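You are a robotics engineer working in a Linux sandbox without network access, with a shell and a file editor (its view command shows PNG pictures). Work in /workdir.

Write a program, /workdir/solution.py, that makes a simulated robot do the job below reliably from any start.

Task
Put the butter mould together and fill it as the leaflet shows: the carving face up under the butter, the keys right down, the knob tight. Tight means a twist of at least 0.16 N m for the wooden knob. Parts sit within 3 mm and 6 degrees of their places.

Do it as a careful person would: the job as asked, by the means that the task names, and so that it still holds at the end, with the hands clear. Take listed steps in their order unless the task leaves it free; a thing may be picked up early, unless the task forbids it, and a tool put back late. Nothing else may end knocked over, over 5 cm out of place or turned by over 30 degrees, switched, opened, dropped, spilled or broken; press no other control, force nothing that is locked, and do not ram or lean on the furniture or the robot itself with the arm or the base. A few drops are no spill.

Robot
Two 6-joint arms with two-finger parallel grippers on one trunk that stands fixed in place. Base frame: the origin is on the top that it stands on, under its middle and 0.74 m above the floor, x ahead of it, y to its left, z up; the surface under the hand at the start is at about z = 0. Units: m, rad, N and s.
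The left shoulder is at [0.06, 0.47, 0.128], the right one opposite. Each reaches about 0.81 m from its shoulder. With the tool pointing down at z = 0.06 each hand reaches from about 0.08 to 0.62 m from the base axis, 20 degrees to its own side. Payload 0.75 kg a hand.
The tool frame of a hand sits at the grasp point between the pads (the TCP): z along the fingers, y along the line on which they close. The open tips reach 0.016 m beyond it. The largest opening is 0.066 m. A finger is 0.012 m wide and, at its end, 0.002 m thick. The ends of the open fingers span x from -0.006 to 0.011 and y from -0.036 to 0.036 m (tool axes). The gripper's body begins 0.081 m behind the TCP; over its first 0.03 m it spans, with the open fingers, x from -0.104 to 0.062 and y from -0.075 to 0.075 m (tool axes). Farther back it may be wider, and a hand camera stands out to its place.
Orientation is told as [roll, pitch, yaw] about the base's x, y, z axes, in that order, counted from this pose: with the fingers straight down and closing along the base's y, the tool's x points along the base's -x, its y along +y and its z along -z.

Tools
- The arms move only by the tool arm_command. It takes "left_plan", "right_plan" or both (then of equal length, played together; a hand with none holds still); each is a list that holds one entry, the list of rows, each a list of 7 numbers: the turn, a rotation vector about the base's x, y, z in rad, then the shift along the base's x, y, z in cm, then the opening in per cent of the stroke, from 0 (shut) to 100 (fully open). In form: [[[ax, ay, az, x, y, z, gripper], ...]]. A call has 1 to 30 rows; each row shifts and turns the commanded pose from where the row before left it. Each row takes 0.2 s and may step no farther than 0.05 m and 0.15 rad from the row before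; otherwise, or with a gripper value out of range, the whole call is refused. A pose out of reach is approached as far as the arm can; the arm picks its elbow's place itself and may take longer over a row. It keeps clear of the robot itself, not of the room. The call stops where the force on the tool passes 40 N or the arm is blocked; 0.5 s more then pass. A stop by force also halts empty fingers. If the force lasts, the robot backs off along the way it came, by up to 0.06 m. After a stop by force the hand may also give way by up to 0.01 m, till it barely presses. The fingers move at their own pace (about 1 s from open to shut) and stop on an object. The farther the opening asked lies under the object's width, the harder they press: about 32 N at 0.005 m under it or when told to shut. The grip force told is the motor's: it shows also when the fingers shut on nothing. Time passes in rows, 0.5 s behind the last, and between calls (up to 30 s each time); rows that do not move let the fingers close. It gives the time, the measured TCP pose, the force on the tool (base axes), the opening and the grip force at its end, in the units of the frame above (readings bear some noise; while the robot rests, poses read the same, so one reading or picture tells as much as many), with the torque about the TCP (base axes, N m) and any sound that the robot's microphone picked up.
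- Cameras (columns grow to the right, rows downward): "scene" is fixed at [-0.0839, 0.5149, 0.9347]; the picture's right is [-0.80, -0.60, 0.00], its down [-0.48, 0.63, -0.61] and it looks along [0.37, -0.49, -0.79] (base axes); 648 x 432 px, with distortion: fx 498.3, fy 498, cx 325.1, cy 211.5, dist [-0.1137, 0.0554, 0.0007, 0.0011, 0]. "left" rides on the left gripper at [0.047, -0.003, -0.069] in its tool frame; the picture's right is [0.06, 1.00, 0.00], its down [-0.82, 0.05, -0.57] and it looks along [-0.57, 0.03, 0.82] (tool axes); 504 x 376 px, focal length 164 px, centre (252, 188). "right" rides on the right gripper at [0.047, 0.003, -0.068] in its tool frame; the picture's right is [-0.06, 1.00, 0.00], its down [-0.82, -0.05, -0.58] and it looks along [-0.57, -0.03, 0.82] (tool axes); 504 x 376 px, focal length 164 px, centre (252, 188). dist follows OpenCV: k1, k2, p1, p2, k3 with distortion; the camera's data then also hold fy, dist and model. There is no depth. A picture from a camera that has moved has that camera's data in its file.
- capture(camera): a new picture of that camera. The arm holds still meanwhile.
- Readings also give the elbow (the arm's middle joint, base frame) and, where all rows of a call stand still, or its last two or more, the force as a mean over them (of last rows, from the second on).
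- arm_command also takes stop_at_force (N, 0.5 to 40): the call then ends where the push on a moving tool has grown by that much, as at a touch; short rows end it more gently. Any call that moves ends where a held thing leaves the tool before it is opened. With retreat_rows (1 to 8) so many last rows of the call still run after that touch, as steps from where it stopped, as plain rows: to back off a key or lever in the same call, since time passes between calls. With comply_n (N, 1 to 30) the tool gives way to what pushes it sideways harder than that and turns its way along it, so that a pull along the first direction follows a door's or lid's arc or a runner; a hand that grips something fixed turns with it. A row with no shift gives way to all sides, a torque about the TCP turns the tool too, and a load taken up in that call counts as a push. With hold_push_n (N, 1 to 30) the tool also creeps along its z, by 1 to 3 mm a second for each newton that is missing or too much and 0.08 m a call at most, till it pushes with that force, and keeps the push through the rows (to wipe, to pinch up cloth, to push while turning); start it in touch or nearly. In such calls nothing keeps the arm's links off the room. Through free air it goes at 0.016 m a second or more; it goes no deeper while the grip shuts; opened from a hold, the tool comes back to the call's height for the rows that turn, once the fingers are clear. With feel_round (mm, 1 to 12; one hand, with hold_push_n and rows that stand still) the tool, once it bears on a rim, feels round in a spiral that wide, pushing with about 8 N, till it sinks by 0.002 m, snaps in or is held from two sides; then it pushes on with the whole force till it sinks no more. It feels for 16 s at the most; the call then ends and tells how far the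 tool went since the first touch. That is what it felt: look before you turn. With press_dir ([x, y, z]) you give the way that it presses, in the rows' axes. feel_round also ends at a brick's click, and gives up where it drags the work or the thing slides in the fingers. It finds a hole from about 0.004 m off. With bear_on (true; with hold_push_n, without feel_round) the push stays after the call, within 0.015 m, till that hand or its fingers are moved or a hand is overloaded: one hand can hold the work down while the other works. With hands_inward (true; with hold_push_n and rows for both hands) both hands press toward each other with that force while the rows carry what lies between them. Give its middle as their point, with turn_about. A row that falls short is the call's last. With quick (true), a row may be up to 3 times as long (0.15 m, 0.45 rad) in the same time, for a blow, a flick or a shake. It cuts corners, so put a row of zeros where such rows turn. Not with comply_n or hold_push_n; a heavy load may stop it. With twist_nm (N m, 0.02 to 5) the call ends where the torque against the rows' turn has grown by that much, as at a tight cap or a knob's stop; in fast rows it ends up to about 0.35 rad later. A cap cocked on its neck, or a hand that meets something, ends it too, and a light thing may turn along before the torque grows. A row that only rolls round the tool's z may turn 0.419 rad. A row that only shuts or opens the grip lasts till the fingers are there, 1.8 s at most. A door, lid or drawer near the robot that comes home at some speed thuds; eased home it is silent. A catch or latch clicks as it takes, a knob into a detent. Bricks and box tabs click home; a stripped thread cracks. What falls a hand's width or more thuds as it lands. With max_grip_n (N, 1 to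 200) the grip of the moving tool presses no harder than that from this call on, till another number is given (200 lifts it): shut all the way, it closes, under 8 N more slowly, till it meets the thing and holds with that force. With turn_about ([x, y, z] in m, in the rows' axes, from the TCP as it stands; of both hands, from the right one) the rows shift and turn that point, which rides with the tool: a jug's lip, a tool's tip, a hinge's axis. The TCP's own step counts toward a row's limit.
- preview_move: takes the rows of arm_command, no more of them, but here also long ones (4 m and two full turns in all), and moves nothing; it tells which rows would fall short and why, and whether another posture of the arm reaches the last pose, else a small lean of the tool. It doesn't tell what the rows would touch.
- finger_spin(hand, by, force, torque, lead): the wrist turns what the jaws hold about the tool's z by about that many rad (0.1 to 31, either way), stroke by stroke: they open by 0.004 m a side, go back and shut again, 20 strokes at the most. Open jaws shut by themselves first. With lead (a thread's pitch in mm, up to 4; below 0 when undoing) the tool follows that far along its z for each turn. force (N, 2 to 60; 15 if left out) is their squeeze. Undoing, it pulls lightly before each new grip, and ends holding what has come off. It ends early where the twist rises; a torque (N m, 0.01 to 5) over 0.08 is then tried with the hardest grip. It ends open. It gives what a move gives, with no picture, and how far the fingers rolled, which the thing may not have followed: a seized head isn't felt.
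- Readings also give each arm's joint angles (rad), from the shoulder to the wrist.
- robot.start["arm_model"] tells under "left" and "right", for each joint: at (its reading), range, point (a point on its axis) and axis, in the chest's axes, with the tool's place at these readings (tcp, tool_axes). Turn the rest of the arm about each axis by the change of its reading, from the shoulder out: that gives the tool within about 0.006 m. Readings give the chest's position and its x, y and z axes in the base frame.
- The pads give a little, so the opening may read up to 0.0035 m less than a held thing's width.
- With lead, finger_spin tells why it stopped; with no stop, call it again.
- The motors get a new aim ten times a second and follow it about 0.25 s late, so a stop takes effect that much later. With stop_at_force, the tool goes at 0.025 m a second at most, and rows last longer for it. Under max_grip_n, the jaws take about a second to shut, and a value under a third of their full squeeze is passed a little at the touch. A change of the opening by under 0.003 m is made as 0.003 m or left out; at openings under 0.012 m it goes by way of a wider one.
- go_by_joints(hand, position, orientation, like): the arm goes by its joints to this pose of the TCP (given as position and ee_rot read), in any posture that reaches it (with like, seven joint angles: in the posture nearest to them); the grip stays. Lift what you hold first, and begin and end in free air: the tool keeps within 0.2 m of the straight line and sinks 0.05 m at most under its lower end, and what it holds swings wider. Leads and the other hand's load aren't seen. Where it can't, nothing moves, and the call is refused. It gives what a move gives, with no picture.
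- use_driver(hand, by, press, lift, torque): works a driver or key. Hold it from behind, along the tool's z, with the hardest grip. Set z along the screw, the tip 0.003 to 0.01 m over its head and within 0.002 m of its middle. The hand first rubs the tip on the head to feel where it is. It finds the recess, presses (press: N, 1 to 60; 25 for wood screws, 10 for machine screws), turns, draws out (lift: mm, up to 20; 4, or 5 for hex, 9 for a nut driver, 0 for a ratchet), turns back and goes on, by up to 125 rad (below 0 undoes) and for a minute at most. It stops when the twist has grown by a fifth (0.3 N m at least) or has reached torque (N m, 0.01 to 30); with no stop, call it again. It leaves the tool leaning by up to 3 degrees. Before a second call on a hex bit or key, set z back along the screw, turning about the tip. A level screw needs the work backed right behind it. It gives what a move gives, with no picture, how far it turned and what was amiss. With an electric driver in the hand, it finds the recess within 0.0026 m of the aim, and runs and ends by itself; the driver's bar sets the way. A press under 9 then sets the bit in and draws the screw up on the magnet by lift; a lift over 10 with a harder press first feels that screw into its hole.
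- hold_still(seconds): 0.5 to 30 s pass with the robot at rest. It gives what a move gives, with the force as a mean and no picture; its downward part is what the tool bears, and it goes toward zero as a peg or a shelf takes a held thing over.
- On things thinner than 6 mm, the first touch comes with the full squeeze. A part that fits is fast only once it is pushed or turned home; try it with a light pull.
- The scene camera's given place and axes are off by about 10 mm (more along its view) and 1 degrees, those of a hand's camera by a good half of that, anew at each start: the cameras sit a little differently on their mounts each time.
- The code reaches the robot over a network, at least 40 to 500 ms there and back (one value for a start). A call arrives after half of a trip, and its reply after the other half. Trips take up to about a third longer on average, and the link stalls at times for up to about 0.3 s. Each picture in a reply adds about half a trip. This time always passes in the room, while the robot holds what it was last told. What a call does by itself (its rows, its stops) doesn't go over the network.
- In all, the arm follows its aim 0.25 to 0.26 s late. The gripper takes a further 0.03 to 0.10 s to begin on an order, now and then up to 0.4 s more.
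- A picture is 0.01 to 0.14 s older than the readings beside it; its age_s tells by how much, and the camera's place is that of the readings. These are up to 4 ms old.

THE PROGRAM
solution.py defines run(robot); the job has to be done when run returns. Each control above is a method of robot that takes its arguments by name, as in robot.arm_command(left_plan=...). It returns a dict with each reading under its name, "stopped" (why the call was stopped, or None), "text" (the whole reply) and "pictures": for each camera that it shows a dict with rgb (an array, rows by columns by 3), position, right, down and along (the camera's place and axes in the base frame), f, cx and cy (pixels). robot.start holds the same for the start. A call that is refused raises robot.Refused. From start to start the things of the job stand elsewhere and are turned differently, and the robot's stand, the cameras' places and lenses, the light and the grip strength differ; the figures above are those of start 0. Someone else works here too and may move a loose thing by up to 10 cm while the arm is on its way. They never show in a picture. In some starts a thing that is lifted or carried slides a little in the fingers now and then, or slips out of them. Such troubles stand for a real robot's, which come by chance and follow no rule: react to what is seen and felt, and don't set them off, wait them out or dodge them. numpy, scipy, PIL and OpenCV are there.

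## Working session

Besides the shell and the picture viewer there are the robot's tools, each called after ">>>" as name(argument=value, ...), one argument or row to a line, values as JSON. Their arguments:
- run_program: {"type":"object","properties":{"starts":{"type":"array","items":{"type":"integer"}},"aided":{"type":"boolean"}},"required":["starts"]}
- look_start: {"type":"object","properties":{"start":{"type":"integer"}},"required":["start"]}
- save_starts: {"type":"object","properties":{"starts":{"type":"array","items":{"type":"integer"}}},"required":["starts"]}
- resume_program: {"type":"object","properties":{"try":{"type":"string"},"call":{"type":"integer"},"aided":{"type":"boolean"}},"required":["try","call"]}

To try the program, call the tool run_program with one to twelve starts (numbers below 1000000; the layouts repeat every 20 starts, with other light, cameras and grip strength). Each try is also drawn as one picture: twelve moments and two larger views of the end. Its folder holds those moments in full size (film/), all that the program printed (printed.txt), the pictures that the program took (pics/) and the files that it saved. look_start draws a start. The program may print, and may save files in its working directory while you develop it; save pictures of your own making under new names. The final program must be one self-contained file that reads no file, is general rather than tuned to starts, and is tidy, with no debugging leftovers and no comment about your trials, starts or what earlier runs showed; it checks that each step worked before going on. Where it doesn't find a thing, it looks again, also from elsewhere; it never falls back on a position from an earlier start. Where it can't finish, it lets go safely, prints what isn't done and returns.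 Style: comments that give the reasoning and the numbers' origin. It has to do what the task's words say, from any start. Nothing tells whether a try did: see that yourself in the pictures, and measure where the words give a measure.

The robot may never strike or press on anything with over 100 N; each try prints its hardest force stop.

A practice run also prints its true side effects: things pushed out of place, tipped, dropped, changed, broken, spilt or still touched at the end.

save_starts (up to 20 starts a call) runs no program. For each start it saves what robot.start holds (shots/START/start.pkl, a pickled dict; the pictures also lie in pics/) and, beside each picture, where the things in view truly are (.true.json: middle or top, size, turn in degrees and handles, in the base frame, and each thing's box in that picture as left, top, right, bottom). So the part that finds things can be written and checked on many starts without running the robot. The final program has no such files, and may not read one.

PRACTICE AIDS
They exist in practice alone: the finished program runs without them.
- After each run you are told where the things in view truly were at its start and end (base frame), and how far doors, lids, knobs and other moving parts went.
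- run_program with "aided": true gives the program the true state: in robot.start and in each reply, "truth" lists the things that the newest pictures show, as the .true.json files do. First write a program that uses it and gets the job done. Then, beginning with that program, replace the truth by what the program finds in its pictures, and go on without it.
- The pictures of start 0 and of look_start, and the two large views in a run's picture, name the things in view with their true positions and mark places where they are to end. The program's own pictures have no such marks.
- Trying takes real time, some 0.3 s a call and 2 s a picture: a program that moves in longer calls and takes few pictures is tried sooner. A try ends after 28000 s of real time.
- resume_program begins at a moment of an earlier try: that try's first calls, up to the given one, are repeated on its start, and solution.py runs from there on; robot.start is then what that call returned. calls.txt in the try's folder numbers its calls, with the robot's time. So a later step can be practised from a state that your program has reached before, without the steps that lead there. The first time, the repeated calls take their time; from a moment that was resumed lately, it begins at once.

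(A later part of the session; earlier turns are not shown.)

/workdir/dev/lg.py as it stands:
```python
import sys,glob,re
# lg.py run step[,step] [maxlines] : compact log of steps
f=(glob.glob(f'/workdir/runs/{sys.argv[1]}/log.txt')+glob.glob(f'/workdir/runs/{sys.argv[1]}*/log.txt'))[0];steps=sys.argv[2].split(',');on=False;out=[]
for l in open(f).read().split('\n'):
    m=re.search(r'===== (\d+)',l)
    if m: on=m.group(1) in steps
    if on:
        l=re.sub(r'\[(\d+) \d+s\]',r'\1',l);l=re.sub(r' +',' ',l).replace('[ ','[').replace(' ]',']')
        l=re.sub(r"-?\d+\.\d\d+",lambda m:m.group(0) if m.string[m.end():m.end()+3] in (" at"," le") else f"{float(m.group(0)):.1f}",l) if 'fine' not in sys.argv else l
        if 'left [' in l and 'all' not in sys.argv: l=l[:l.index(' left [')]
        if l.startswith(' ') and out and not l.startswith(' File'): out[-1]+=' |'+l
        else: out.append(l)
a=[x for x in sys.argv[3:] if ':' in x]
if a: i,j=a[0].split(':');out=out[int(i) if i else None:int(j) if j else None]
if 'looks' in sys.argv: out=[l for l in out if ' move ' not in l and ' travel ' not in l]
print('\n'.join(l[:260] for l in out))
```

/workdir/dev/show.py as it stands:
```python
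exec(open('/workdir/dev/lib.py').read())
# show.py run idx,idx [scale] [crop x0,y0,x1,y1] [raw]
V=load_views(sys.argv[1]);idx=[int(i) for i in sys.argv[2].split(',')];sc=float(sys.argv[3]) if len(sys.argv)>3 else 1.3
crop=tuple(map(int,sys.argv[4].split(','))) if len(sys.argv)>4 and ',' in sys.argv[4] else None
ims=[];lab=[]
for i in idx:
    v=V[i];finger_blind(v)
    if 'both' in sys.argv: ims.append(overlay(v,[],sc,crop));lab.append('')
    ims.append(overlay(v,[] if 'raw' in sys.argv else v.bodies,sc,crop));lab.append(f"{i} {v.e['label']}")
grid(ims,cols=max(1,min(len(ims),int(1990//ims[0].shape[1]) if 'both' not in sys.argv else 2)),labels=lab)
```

```bash
cd /workdir && ls runs/029_start5; cat runs/029_start5/printed.txt | head -40; python3 dev/lg.py 029_start5 10,11 0:60
```

```text
calls.txt
checks.pkl
film
film.png
log.txt
pics
printed.txt
solution.py
views.pkl
0 survey from call 0 to 44 t 98 cpu 29
1 far end board from call 44 to 68 t 164 cpu 2
2 near end board from call 68 to 99 t 211 cpu 2
3 carved block from call 99 to 126 t 266 cpu 4
4 front side board from call 126 to 162 t 324 cpu 5
5 back side board from call 162 to 201 t 389 cpu 6
6 park from call 201 to 202 t 394 cpu 0
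7 key from call 202 to 239 t 458 cpu 4
8 key from call 239 to 265 t 506 cpu 3
9 key from call 265 to 293 t 555 cpu 4
10 key from call 293 to 319 t 601 cpu 3
11 butter from call 319 to 340 t 637 cpu 3
12 presser from call 340 to 368 t 682 cpu 2
Traceback (most recent call last):
  File "solution.py", line 1407, in run
    note('=====', i, name); t = time.process_time(); step()
                                                     ~~~~^^
  File "solution.py", line 1292, in screw_knob
    raise Trouble("the knob does not get tight")
<run_path>.Trouble: the knob does not get tight

293 ===== 10 key
293 plan right key 1.2 0.0 z [0. 0.1 -1.] x [-0. -1. -0.1]
293 plan right key 1.2 0.0 z [0. 0.1 -1.] x [-0. -1. -0.1]
295 travel r off [-0.6 1.0 0.1] [0.4 -0.3 -0.1] q2 2.3 F [-1.1, 0.2, 3.6] tw 0.0 w 36.0
296 look#113 0.66 | key 0.67 at [-85.5 -350.5 -12.2] [0.0 0.2 0.3]
297 move r off [1.0 1.2 0.6] [0.4 -0.5 -0.2] q2 2.4 F [0.4, -1.4, 3.7] tw -0.1 w 36.0
298 look#114 0.68 | key 0.73 at [-85.5 -350.1 -12.2] [-0.0 0.3 0.1]
299 move r off [0.2 1.6 -0.3] [0.4 -0.1 -0.0] q2 2.4 F [-0.7, -1.6, 3.3] tw 0.0 w 36.0
300 grip 0 -> 0.0 32.9
301 move r off [0.3 -0.4 -0.1] [-0.2 -0.2 -0.2] q2 2.4 F [2.2, 0.9, -5.8] tw 0.0 w 18.0
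302 true walnut [0.2, -0.3, 0.1] -90.0 0;
302 look#115 0.67 | load 0.69 at [-85.2 -349.5 21.9] [0.1 -0.0 -0.2] tips [0.1 1.2 58.5] [5.1 0.1 -0.0]
304 travel r off [-0.2 1.4 -0.4] [0.1 -0.1 0.0] q2 1.1 F [-4.1, -9.9, -2.7] tw -0.0 w 18.0
305 true walnut [0.3, -0.0, 0.1] 90.0 0;
305 look#116 0.61 | load 0.72 at [-56.3 -58.0 71.2] [-0.3 -0.2 -0.1] tips [0.2 1.6 59.8] [4.8 -0.0 -0.1] | e 0.29 at [-0.4 -0.1 -0.0 0.0 -0.8 1.0] | e 0.00 at [0. 0. 0. -0. -0. 0.]
306 move r off [-0.3 1.4 -2.3] [-0.1 -0.1 0.0] q2 1.2 F [4.6, 10.8, 2.4] tw 0.0 w 18.0
307 true walnut [0.3, -0.0, 0.1] 90.0 0;
307 look#117 0.60 | load 0.73 at [-55.2 -59.5 48.1] [-0.2 -0.4 0.1] tips [0.2 1.6 59.8] [4.9 -0.0 -0.1] | e 0.28 at [0.4 0.1 0.0 -0.7 0.6 -0.3] | e 0.00 at [0. 0. 0. -0. -0. 0.]
308 move r off [-1.4 2.5 -1.5] [0.3 -0.1 0.1] q2 1.2 F [0.8, 0.6, 2.9] tw -0.0 w 18.0
309 true walnut [0.3, -0.0, 0.1] 90.0 0;
309 look#118 0.57 | load 0.67 at [-50.7 -56.7 35.8] [0.2 -0.4 0.0] tips [0.2 1.6 59.8] [4.9 -0.0 -0.1] | e 0.26 at [0.1 0.0 0.1 0.0 -0.1 0.8] | e 0.00 at [0. 0. 0. -0. -0. 0.]
309 entered [0. 0. 0.]
310 move r off [-0.9 2.3 0.2] [0.3 0.1 0.1] q2 1.2 F [-2.7, -3.8, -0.6] tw 0.0 w 18.0
311 true walnut [0.3, -0.0, 0.1] 90.0 1;
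311 look#119 0.60 | load 0.67 at [-52.1 -58.0 24.4] [0.2 0.2 0.1] tips [0.2 1.6 59.8] [4.9 -0.0 -0.1] | e 0.33 at [-0.1 -0.5 0.1 2.1 0.3 0.8] | e 0.00 at [0. 0. 0. -0. -0. 0.]
312 move r off [-0.3 0.8 -3.0] [-0.1 -0.1 0.2] q2 1.3 F [3.1, 6.7, 1.0] tw 0.0 w 18.0
313 true walnut [0.3, -0.0, 0.1] 90.0 0;
313 look#120 0.53 | load 0.67 at [-51.6 -60.9 9.8] [0.1 -0.1 0.4] tips [0.2 1.6 59.8] [4.9 -0.0 -0.1] | e 0.30 at [0.1 -0.2 0.1 1.5 -0.3 -0.5] | e 0.00 at [0. 0. 0. -0. -0. 0.]
314 move r off [0.5 1.9 0.2] [0.3 -0.1 -0.1] q2 1.3 F [1.7, 0.2, 3.1] tw 0.0 w 18.0
315 true walnut [0.3, -0.0, 0.1] 90.0 0;
315 look#121 0.55 | load 0.63 at [-50.4 -59.4 4.2] [0.1 -0.2 -0.1] tips [0.2 1.6 59.8] [4.9 -0.0 -0.1] | e 0.34 at [-0.1 -0. -0.0 -0.1 -0.2 0.1] | e 0.00 at [0. 0. 0. -0. -0. 0.]
316 grip 0.0 -> 0.0 0.1
317 move r off [-0.8 0.8 -1.2] [-0.0 0.1 -0.0] q2 1.2 F [0.6, 0.6, -4.2] tw 0.0 w 27.9
318 travel r off [-1.1 1.4 -0.9] [-0.1 0.1 -0.1] q2 0.8 F [-7.3, -12.3, -4.8] tw 0.0 w 66.0
319 true walnut [0.4, 0.1, 0.1] -61.0 23; walnut [0.3, -0.0, 0.0] 72.0 60;
319 look#122 0.61 | s 0.46 at [0.6 0.1 0.0 0.1 1.1 0.1] | s 0.30 at [-0.4 -0.0 -0.0 0.2 -1.1 -0.4] | k 0.18 at [0.1 -0.1 0.0 0.3 0.2 0.0] | k 0.32 at [-0.0 0.4 0.0 -2.1 0.0 -0.3] | k 0.21 at [-0.1 0.1 -0.0 -0.7 -0.3 -0.1] | k 0.24 at [0.0 0.0 0. 0.1 -0.3 -0.2]
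319 ===== 11 butter
319 plan right butter 1.5 0.0 z [0. 0.2 -1.0] x [-0. -1.0 -0.2]
321 travel r off [-1.4 -0.4 -4.9] [-0.3 0.0 0.1] q2 0.9 F [-9.8, -8.3, -2.0] tw -0.0 w 66.0
322 look#123 0.51 | butter 0.79 at [139.4 -105.5 -13.3] [-8.4 -3.0 -3.4]
323 move r off [1.4 -0.0 4.] [0.4 -0.8 -0.0] q2 1.0 F [1.2, -1.3, 5.5] tw -0.0 w 65.7
324 true side [0.5, 0.0, 0.0] -106.0 28;
324 look#124 0.50 | butter 0.79 at [139.9 -105.4 -13.8] [-8.6 -2.8 -4.0]
325 move r off [5.9 -2.5 3.4] [0.4 -0.8 -0.6] q2 1.0 F [3.5, -1.2, 4.0] tw -0.0 w 65.7
326 grip 0 -> 0.1 5.1
327 move r off [-1.6 -0.9 -6.6] [-0.6 0.6 -0.2] q2 0.9 F [1.0, 0.8, -6.7] tw -0.0 w 51.6
328 true mould [0.3, 0.0, 0.0] -92.0 0; end [0.4, 0.1, 0.0] -111.0 43; side [0.4, 0.0, 0.0] -109.0 47; end [0.3, -0.0, 0.0] -4.0 93; side [0.2, 0.0, 0.0] -101.0 101; walnut [0.4, 0.1, 0.0] -33.0 113; walnut [0.4, -0.0, 0.0] 176.0 91; walnut [0.3, -0.0, 0.0] 77
328 look#125 0.50 | load 0.51 at [139.3 -101.5 18.3] [-13.1 -2.6 -6.4] tips [-0.6 -5.5 19.4] [14.0 0.5 1.7]
329 travel r off [0.4 -0.4 -5.6] [-0.3 0.3 -0.1] q2 1.1 F [-4.6, -6.0, -2.8] tw 0.0 w 51.6
330 true butter [0.3, 0.0, 0.1] 84.0 4;
330 look#126 0.47 | load 0.41 at [0.2 -0.1 83.7] [1.0 0.5 -0.8] tips [-0.5 -5.6 20.9] [12.6 0.4 2.3] | e 0.28 at [-0.4 0.6 -0.0 0.3 -0.3 -1.6] | e 0.03 at [-0. -0. -0. 0. -0. 0.]
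331 move r off [-0.4 -1.0 -5.6] [-0.5 0.2 -0.1] q2 1.1 F [-5.5, -8.9, -3.6] tw 0.0 w 51.6
332 true butter [0.3, 0.0, 0.1] 85.0 3;
332 look#127 0.51 | load 0.41 at [-0.0 -1.2 62.5] [-0.7 0.3 -0.5] tips [-0.3 -6.3 21.4] [12.6 0.3 3.0] | e 0.29 at [0.2 0.8 -0.0 0.9 -0.1 -1.7] | e 0.00 at [0. 0. 0. -0. -0. -0.]
333 move r off [-0.3 -0.4 -5.0] [-0.3 0.2 0.1] q2 1.1 F [8.3, 11.5, -1.1] tw -0.0 w 51.6
334 true butter [0.3, 0.0, 0.1] 85.0 3;
334 look#128 0.49 | load 0.47 at [-2.1 0.5 51.6] [0.1 1.4 -1.0] tips [0.0 -6.9 22.5] [12.1 -0.7 4.1] | e 0.28 at [0.0 1.1 -0.1 0.9 -0.3 -1.7] | e 0.00 at [-0. 0. 0. -0. 0. -0.]
334 entered [0. 0. 0.]
335 move r off [-0.9 0.1 0.5] [-0.1 0.0 -0.2] q2 1.2 F [0.5, -0.5, 0.2] tw 0.1 w 51.6
336 true walnut [0.3, -0.0, 0.0] 82.0 67; butter [0.3, 0.0, 0.1] 86.0 1;
```

```bash
cd /workdir && python3 dev/lg.py 029_start2 5 0:70
```

```text
150 ===== 5 back side board
150 plan left side board 1.2 0.0 z [0. -0.1 -1.] x [-0. 1. -0.1]
150 plan left side board 1.2 0.0 z [0. -0.1 -1.] x [-0. 1. -0.1]
152 travel l off [0.3 -0.5 -0.5] [-0.2 -0.3 -0.] q2 2.1 F [0.1, -0.6, 1.2] tw -0.0 w 29.6
153 look#59 0.81 | side board 0.83 at [11.8 365.1 -11.8] [-0.1 0.0 0.0]
154 move l off [0.7 -0.3 0.6] [-0.0 -0.4 0.1] q2 2.1 F [0.0, 0.8, 4.6] tw 0.0 w 29.6
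155 look#60 0.83 | side board 0.84 at [12. 365.3 -12.0] [-0.3 0.0 -0.0]
156 move l off [0.9 0.5 0.8] [0.2 -0.3 0.2] q2 2.2 F [1.1, 0.6, 2.8] tw 0.0 w 29.6
157 grip 0 -> 0.0 31.0
158 move l off [-2.1 0.3 -1.3] [0.1 0.5 -0.3] q2 2.1 F [0.6, -0.8, -6.1] tw 0.0 w 11.2
159 true side [0.3, 0.4, 0.1] -90.0 1;
159 look#61 0.84 | load 0.84 at [11.7 365.9 22.1] [-0.2 0.5 -0.3] tips [-0.3 29.1 45.7] [-5.3 -0.3 0.1]
160 travel l off [-1.5 0.7 1.0] [0.2 -0.2 0.1] q2 1.4 F [-1.8, 4.1, -0.4] tw 0.0 w 11.2
161 true side [0.3, 0.0, 0.1] -94.0 1;
161 look#62 0.76 | load 0.80 at [-82.6 0.3 33.1] [0.5 -0.5 -3.6] tips [-0.4 29.1 45.0] [-5.8 -0.4 0.0] | e 0.34 at [0.2 0.0 0.0 0.2 0.3 -0.1] | e 0.77 at [-0.3 0.3 -0.2 0.1 0.2 0.2]
162 move l off [-1.9 -1.1 -1.2] [-0.1 -0.1 0.0] q2 1.5 F [0.3, -1.7, 1.3] tw -0.0 w 11.2
163 true side [0.3, 0.0, 0.1] -94.0 0;
163 look#63 0.78 | load 0.81 at [-82.8 -0.2 6.5] [-0.0 0.1 -3.9] tips [-0.4 29.1 45.0] [-5.7 -0.4 0.0] | e 0.10 at [-0.1 -0.1 0. 0.2 -0.1 -0.1] | e 0.73 at [-0.2 0.4 -0.2 0.1 0.2 0.1]
164 move l off [-1.7 -1.6 4.7] [-0.5 -0.1 0.1] q2 1.5 F [-0.5, -1.3, 16.4] tw -0.0 w 11.2
165 true side [0.3, 0.0, 0.1] -94.0 0;
165 look#64 0.78 | load 0.81 at [-82.4 -0.9 0.6] [-0.4 -0.1 -3.8] tips [-0.4 29.1 45.0] [-5.7 -0.4 0.0] | e 0.07 at [0.0 0.0 -0. -0.0 0.0 0.0] | e 0.73 at [-0.2 0.4 -0.2 0.2 0.2 0.1]
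166 move l off [-2.2 -0.7 -0.2] [-0.1 0.1 0.2] q2 1.5 F [0.5, -5.1, 7.0] tw 0.0 w 11.2
167 move l off [-3.5 -0.3 -0.0] [-0.1 -0.1 0.0] q2 1.5 F [-5.3, 8.4, -0.6] tw -0.0 w 11.2
168 true side [0.3, 0.0, 0.1] -94.0 0;
168 look#65 0.75 | load 0.82 at [-72.8 0.5 0.1] [-0.1 -0.1 -3.8] tips [-0.4 29.1 45.4] [-6.1 -0.6 0.1] | e 0.60 at [-0.4 -0.1 0. 0.2 -0.1 0.5] | e 0.76 at [-0.1 0.2 -0.2 0.3 0.0 0.2]
169 move l off [0.1 -1.0 -0.2] [-0.1 -0.1 0.4] q2 1.5 F [4.6, -8.6, -1.4] tw -0.1 w 11.2
170 move l off [-4.0 -0.9 -0.2] [0.1 0.1 -0.3] q2 1.5 F [-5.8, 8.9, 0.3] tw 0.1 w 11.2
171 look#66 0.73 | load 0.82 at [-73.0 0.2 -0.1] [0.1 0.1 -4.3] tips [-0.4 29.1 45.4] [-6.1 -0.6 0.1] | e 0.53 at [-0.3 -0.0 0.0 0.1 -0.3 0.2] | e 0.75 at [0.0 0.1 -0.2 0.1 0.1 0.4]
172 move l off [0.7 -0.1 -0.5] [-0.1 -0.3 0.2] q2 1.5 F [4.3, -9.5, 1.5] tw -0.0 w 11.2
173 move l off [-3.9 0.0 -0.2] [-0.2 0.0 -0.0] q2 1.5 F [-5.0, 8.4, -1.0] tw -0.0 w 11.2
174 look#67 0.72 | load 0.83 at [-72.2 0.5 0.8] [0.0 -0.0 -3.8] tips [-0.5 29.1 44.7] [-6.3 -0.6 0.0] | e 0.66 at [-0.2 -0.1 0.0 0.2 -0.2 0.1] | e 0.77 at [0.5 0.3 -0.3 0.8 -0.1 0.6]
175 move l off [0.4 -0.4 0.3] [-0.2 -0.3 0.1] q2 1.5 F [5.5, -10.2, 1.3] tw 0.0 w 11.2
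176 move l off [-3.8 -0.8 0.6] [-0.4 -0.0 -0.1] q2 1.5 F [-5.5, 8.2, -0.1] tw -0.0 w 11.2
177 look#68 0.71 | load 0.81 at [-72.1 -0.5 0.8] [-0.4 -0.1 -4.1] tips [-0.5 29.1 44.7] [-6.3 -0.6 0.0] | e 0.50 at [-0.2 0.1 -0. -0.1 -0.4 0.2] | e 0.76 at [0.1 0.1 -0.1 0.0 -0.1 0.6]
177 entered [-0. 0. 0.]
178 move l off [-3.4 -0.5 0.3] [-0.1 0.1 -0.5] q2 1.5 F [-5.2, 9.5, -1.2] tw 0.0 w 11.2
179 true side [0.3, 0.0, 0.1] -94.0 0;
179 look#69 0.66 | load 0.81 at [-65.3 -0.0 0.6] [-0.1 0.0 -3.7] tips [-0.5 29.1 44.7] [-6.3 -0.6 0.0] | e 0.38 at [-0.1 -0.1 -0. 0.2 -0.1 -0.1] | e 0.75 at [-0.1 0.2 -0.1 0.1 -0.0 0.4]
180 move l off [0.7 -1.3 0.2] [-0.3 -0.2 0.0] q2 1.5 F [5.0, -9.8, -0.2] tw -0.1 w 11.2
181 move l off [-4.4 -1.1 0.7] [-0.4 0.0 -0.1] q2 1.5 F [-5.0, 8.4, 0.2] tw 0.0 w 11.2
182 look#70 0.67 | load 0.81 at [-66.4 -0.1 1.0] [-0.2 0.1 -3.7] tips [-0.5 29.1 44.7] [-6.3 -0.6 0.0] | e 0.30 at [-0.0 -0. 0. 0.1 0.1 0.3] | e 0.74 at [-0.1 0.9 -0.3 1.2 0.2 0.6]
183 move l off [1.0 -0.6 1.1] [-0.4 -0.3 -0.1] q2 1.5 F [6.4, -10.0, 0.7] tw -0.1 w 11.2
184 move l off [-5.2 -1.3 1.4] [-0.4 0.1 -0.2] q2 1.5 F [-6.4, 9.7, 1.3] tw 0.1 w 11.2
185 look#71 0.66 | load 0.80 at [-66.4 -0.7 0.8] [-0.5 0.0 -3.5] tips [-0.5 29.1 44.7] [-6.3 -0.6 0.0] | e 0.44 at [-0.1 -0.1 -0.0 0.2 -0.1 -0.3] | e 0.74 at [0.0 0.3 -0.1 0.7 -0.0 0.6]
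186 move l off [1.2 -0.3 1.5] [-0.4 -0.3 -0.1] q2 1.5 F [4.5, -11.1, 0.7] tw 0.0 w 11.2
187 move l off [-5.3 -1.7 1.4] [-0.3 0.1 -0.4] q2 1.5 F [-6.5, 9.3, 1.4] tw 0.1 w 11.2
188 look#72 0.68 | load 0.81 at [-66.7 -0.3 0.8] [-0.3 0.1 -3.9] tips [-0.5 29.1 44.7] [-6.3 -0.6 0.0] | e 0.46 at [-0.2 -0.2 0.0 0.4 -0.1 -0.0] | e 0.73 at [0.3 0.2 -0.2 0.5 -0.2 0.6]
189 move l off [2.2 -1.4 2.2] [-0.4 -0.3 0.1] q2 1.5 F [5.6, -10.0, 1.8] tw -0.0 w 11.2
190 move l off [-5.2 -1.7 2.1] [-0.4 0.0 -0.4] q2 1.5 F [-6.2, 9.5, 1.6] tw 0.0 w 11.2
191 look#73 0.68 | load 0.81 at [-66.8 -0.5 0.9] [-0.4 -0.0 -3.7] tips [-0.5 29.1 44.7] [-6.3 -0.6 0.0] | e 0.44 at [-0.2 -0.2 0.0 0.4 -0.2 -0.3] | e 0.76 at [0.1 0.2 -0.1 0.1 -0.1 0.6]
192 move l off [1.3 -0.7 2.4] [-0.5 -0.4 -0.2] q2 1.5 F [6.1, -9.7, 1.2] tw 0.1 w 11.2
193 move l off [-4.3 -1.8 2.8] [-0.5 -0.1 -0.3] q2 1.5 F [-5.9, 8.8, 1.3] tw -0.0 w 11.2
194 look#74 0.67 | load 0.82 at [-65.9 -0.3 0.9] [-0.5 -0.1 -3.7] tips [-0.5 29.1 44.7] [-6.3 -0.6 0.0] | e 0.33 at [-0. -0. -0. 0.0 0.0 0.0] | e 0.74 at [0.0 0.2 -0.1 0.1 -0.2 0.4]
195 move l off [2.3 -1.2 3.2] [-0.7 -0.5 -0.1] q2 1.5 F [6.4, -9.5, 1.9] tw 0.0 w 11.2
196 move l off [-4.9 -2.2 3.4] [-0.7 -0.1 -0.3] q2 1.5 F [-6.2, 8.8, 2.5] tw 0.1 w 11.2
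197 look#75 0.63 | load 0.80 at [-65.5 -0.1 1.1] [-0.6 -0.1 -3.7] tips [-0.5 29.1 44.7] [-6.3 -0.6 0.0] | e 0.46 at [-0.1 -0.1 -0.0 0.2 -0.0 -0.1] | e 0.72 at [0.1 0.1 -0.1 0.1 -0.2 0.1]
198 move l off [2.2 -1.7 4.0] [-0.6 -0.4 -0.1] q2 1.5 F [6.3, -9.9, 2.8] tw 0.0 w 11.2
199 move l off [-5.2 -2.2 4.3] [-0.6 -0.2 -0.1] q2 1.5 F [-6.0, 8.3, 3.5] tw 0.0 w 11.2
200 look#76 0.67 | load 0.81 at [-65.8 -0.0 1.] [-0.6 -0.3 -3.5] tips [-0.5 29.1 44.7] [-6.3 -0.6 0.0] | e 0.35 at [0.0 0.0 -0. -0.1 0. -0.0] | e 0.75 at [-0.0 0.1 -0.1 0.0 -0.2 0.1]
201 move l off [3.5 -1.4 5.0] [-0.8 -0.5 0.2] q2 1.5 F [7.1, -9.0, 5.0] tw -0.0 w 11.2
202 move l off [-5.3 -2.8 5.2] [-0.6 0.0 -0.2] q2 1.5 F [-6.9, 9.7, 4.1] tw 0.0 w 11.2
203 look#77 0.64 | load 0.80 at [-65.7 -0.3 1.0] [-0.6 0.1 -3.5] tips [-0.5 29.1 44.7] [-6.3 -0.6 0.0] | e 0.40 at [-0.0 -0.1 0.0 0.3 -0.1 -0.2] | e 0.74 at [-0.1 0.2 -0.1 0.1 -0.1 0.3]
204 move l off [3.1 -1.8 5.9] [-0.9 -0.7 0.1] q2 1.5 F [6.2, -10.1, 3.5] tw 0.1 w 11.2
205 move l off [-5.5 -2.9 5.8] [-0.6 0.1 -0.2] q2 1.5 F [-6.0, 8.4, 4.2] tw 0.0 w 11.2
206 look#78 0.67 | load 0.82 at [-66.3 0.5 0.8] [0.1 -0.0 -4.0] tips [-0.4 29.1 44.6] [-7.0 -0.6 0.3] | e 0.45 at [-0. -0.0 -0. 0.0 0.0 -0.1] | e 0.74 at [0.1 0.2 -0.1 0.1 -0.1 0.1]
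207 move l off [2.9 -1.9 6.9] [-1.1 -0.6 0.2] q2 1.5 F [7.0, -8.9, 4.5] tw 0.0 w 11.2
208 move l off [-6.1 -3.2 6.9] [-0.8 0.1 -0.4] q2 1.5 F [-7.3, 9.2, 5.3] tw -0.0 w 11.2
209 look#79 0.69 | load 0.81 at [-66.2 0.5 0.7] [-0.0 -0.0 -3.9] tips [-0.5 29.1 44.7] [-7.8 -0.6 0.1] | e 0.36 at [-0.0 -0.0 0.0 0.1 -0.1 -0.1] | e 0.76 at [-0.1 0.2 -0.1 0.1 -0.0 0.]
210 move l off [4. -2.8 8.] [-1.2 -0.8 -0.3] q2 1.5 F [6.6, -10.4, 4.1] tw 0.1 w 11.2
211 move l off [-5.9 -4.0 7.8] [-1.0 -0.2 -0.2] q2 1.5 F [-6.6, 9.6, 6.8] tw -0.0 w 11.2
```

```bash
cd /workdir && python3 dev/show.py 029_start5 112,116,119,121,122,123 1.3 raw; grep -n "true" runs/029_start5/log.txt | sed -n 60,140p | cut -c1-260
```

```text
514:[257 492s]    true side [0.253, 0.023, 0.04] -100.0 90; walnut [0.286, 0.074, 0.082] 90.0 0;
520:[259 494s]    true side [0.253, 0.025, 0.048] -100.0 92; walnut [0.285, 0.076, 0.08] 90.0 1;
526:[261 497s]    true side [0.254, 0.028, 0.049] -99.0 91; carved [0.314, 0.019, 0.038] -85.0 13;
534:[265 506s]    true side [0.255, 0.025, 0.034] -96.0 101; walnut [0.135, 0.074, 0.01] 93.0 90;
556:[274 522s]    true walnut [0.25, -0.275, 0.08] -90.0 0;
560:[276 528s]    true side [0.45, 0.003, 0.037] -106.0 26; end [0.383, -0.042, 0.066] -102.0 29; walnut [0.385, 0.105, 0.058] -59.0 20; walnut [0.392, -0.041, 0.141] -90.0 2;
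566:[278 531s]    true end [0.436, 0.069, 0.044] -104.0 26; side [0.453, 0.003, 0.038] -104.0 26; end [0.379, -0.04, 0.065] -102.0 23; walnut [0.39, -0.039, 0.137] -90.0 3;
572:[280 536s]    true side [0.451, 0.002, 0.031] -107.0 25; end [0.367, -0.031, 0.04] 0.0 93; walnut [0.385, -0.031, 0.103] -90.0 37; carved [0.312, 0.015, 0.028] -90.0 0;
579:[283 540s]    true walnut [0.389, -0.027, 0.097] -90.0 26;
586:[285 542s]    true walnut [0.387, -0.032, 0.083] -90.0 24;
592:[287 544s]    true end [0.368, -0.029, 0.042] 39.0 103; walnut [0.389, -0.03, 0.079] -90.0 28;
605:[293 555s]    true walnut [0.391, -0.045, 0.049] -179.0 90;
627:[302 571s]    true walnut [0.25, -0.335, 0.08] -90.0 0;
631:[305 582s]    true walnut [0.279, -0.042, 0.128] 90.0 0;
637:[307 584s]    true walnut [0.279, -0.044, 0.105] 90.0 0;
643:[309 586s]    true walnut [0.283, -0.041, 0.094] 90.0 0;
650:[311 588s]    true walnut [0.283, -0.043, 0.082] 90.0 1;
656:[313 590s]    true walnut [0.284, -0.046, 0.067] 90.0 0;
662:[315 592s]    true walnut [0.285, -0.044, 0.061] 90.0 0;
670:[319 601s]    true walnut [0.387, 0.104, 0.057] -61.0 23; walnut [0.312, -0.033, 0.043] 72.0 60;
687:[324 610s]    true side [0.451, 0.003, 0.03] -106.0 28;
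693:[328 617s]    true mould [0.3, 0.019, 0.011] -92.0 0; end [0.434, 0.078, 0.048] -111.0 43; side [0.442, 0.01, 0.026] -109.0 47; end [0.349, -0.024, 0.039] -4.0 93; side [0.242, 0.034, 0.034] -101.0 101; walnut [0.411, 0.113, 0.018] -33.0 113; walnut [0.375
697:[330 622s]    true butter [0.335, 0.017, 0.121] 84.0 4;
703:[332 624s]    true butter [0.334, 0.017, 0.101] 85.0 3;
709:[334 626s]    true butter [0.333, 0.017, 0.09] 85.0 3;
716:[336 628s]    true walnut [0.285, -0.037, 0.041] 82.0 67; butter [0.334, 0.016, 0.08] 86.0 1;
724:[340 637s]    true end [0.35, -0.021, 0.043] 47.0 106; walnut [0.384, -0.023, 0.05] -133.0 80; walnut [0.288, -0.053, 0.032] 86.0 81; butter [0.351, 0.052, 0.055] 63.0 18;
747:[349 652s]    true presser [0.384, -0.387, 0.065] -15.0 0;
751:[352 660s]    true presser [0.334, 0.016, 0.133] 90.0 0;
757:[354 662s]    true presser [0.334, 0.016, 0.11] 90.0 0;
763:[356 664s]    true end [0.438, 0.081, 0.048] -113.0 42; side [0.444, 0.013, 0.026] -111.0 46; end [0.351, -0.019, 0.047] 63.0 116; walnut [0.412, 0.114, 0.017] -30.0 113; walnut [0.392, -0.004, 0.045] -117.0 70; butter [0.353, 0.057, 0.052] 62.0 16; presse
770:[359 668s]    true end [0.44, 0.083, 0.048] -114.0 42; walnut [0.409, 0.018, 0.008] 157.0 86; butter [0.354, 0.061, 0.052] 61.0 14; presser [0.336, 0.015, 0.103] 90.0 1;
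777:[362 671s]    true side [0.446, 0.016, 0.026] -112.0 46; walnut [0.414, 0.116, 0.017] -26.0 112;
784:[364 673s]    true end [0.444, 0.087, 0.047] -116.0 42; side [0.448, 0.019, 0.026] -113.0 46; end [0.348, -0.027, 0.039] -4.0 92; walnut [0.415, 0.117, 0.017] -22.0 112; walnut [0.409, 0.019, 0.008] 153.0 84; walnut [0.271, -0.082, 0.026] 24.0 90; butter [
792:[368 682s]    true walnut [0.271, -0.082, 0.026] 17.0 90; presser [0.34, -0.001, 0.085] 79.0 16;
817:[377 698s]    true wooden [0.471, -0.26, 0.059] -90.0 0;
821:[379 705s]    true walnut [0.271, -0.082, 0.026] 39.0 90; wooden [0.198, -0.023, 0.051] -36.0 1;
827:[381 708s]    true side [0.238, 0.035, 0.04] -100.0 112; walnut [0.271, -0.082, 0.026] -171.0 90; wooden [0.193, -0.02, 0.048] -35.0 14;
833:[383 711s]    true mould [0.314, 0.018, 0.011] -89.0 0; end [0.447, 0.085, 0.048] -110.0 42; side [0.458, 0.018, 0.026] -107.0 46; end [0.363, -0.025, 0.039] -1.0 93; side [0.222, 0.035, 0.033] -88.0 155; walnut [0.423, 0.12, 0.017] -28.0 112; walnut [0.29
840:[386 715s]    true mould [0.32, 0.02, 0.011] -88.0 0; end [0.451, 0.084, 0.047] -108.0 42; side [0.463, 0.017, 0.026] -106.0 46; end [0.37, -0.023, 0.039] 0.0 93; side [0.217, 0.036, 0.021] -88.0 121; walnut [0.428, 0.122, 0.017] -33.0 112; walnut [0.297, 
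857:[399 749s]    true walnut [0.42, 0.024, 0.008] 171.0 84;
```

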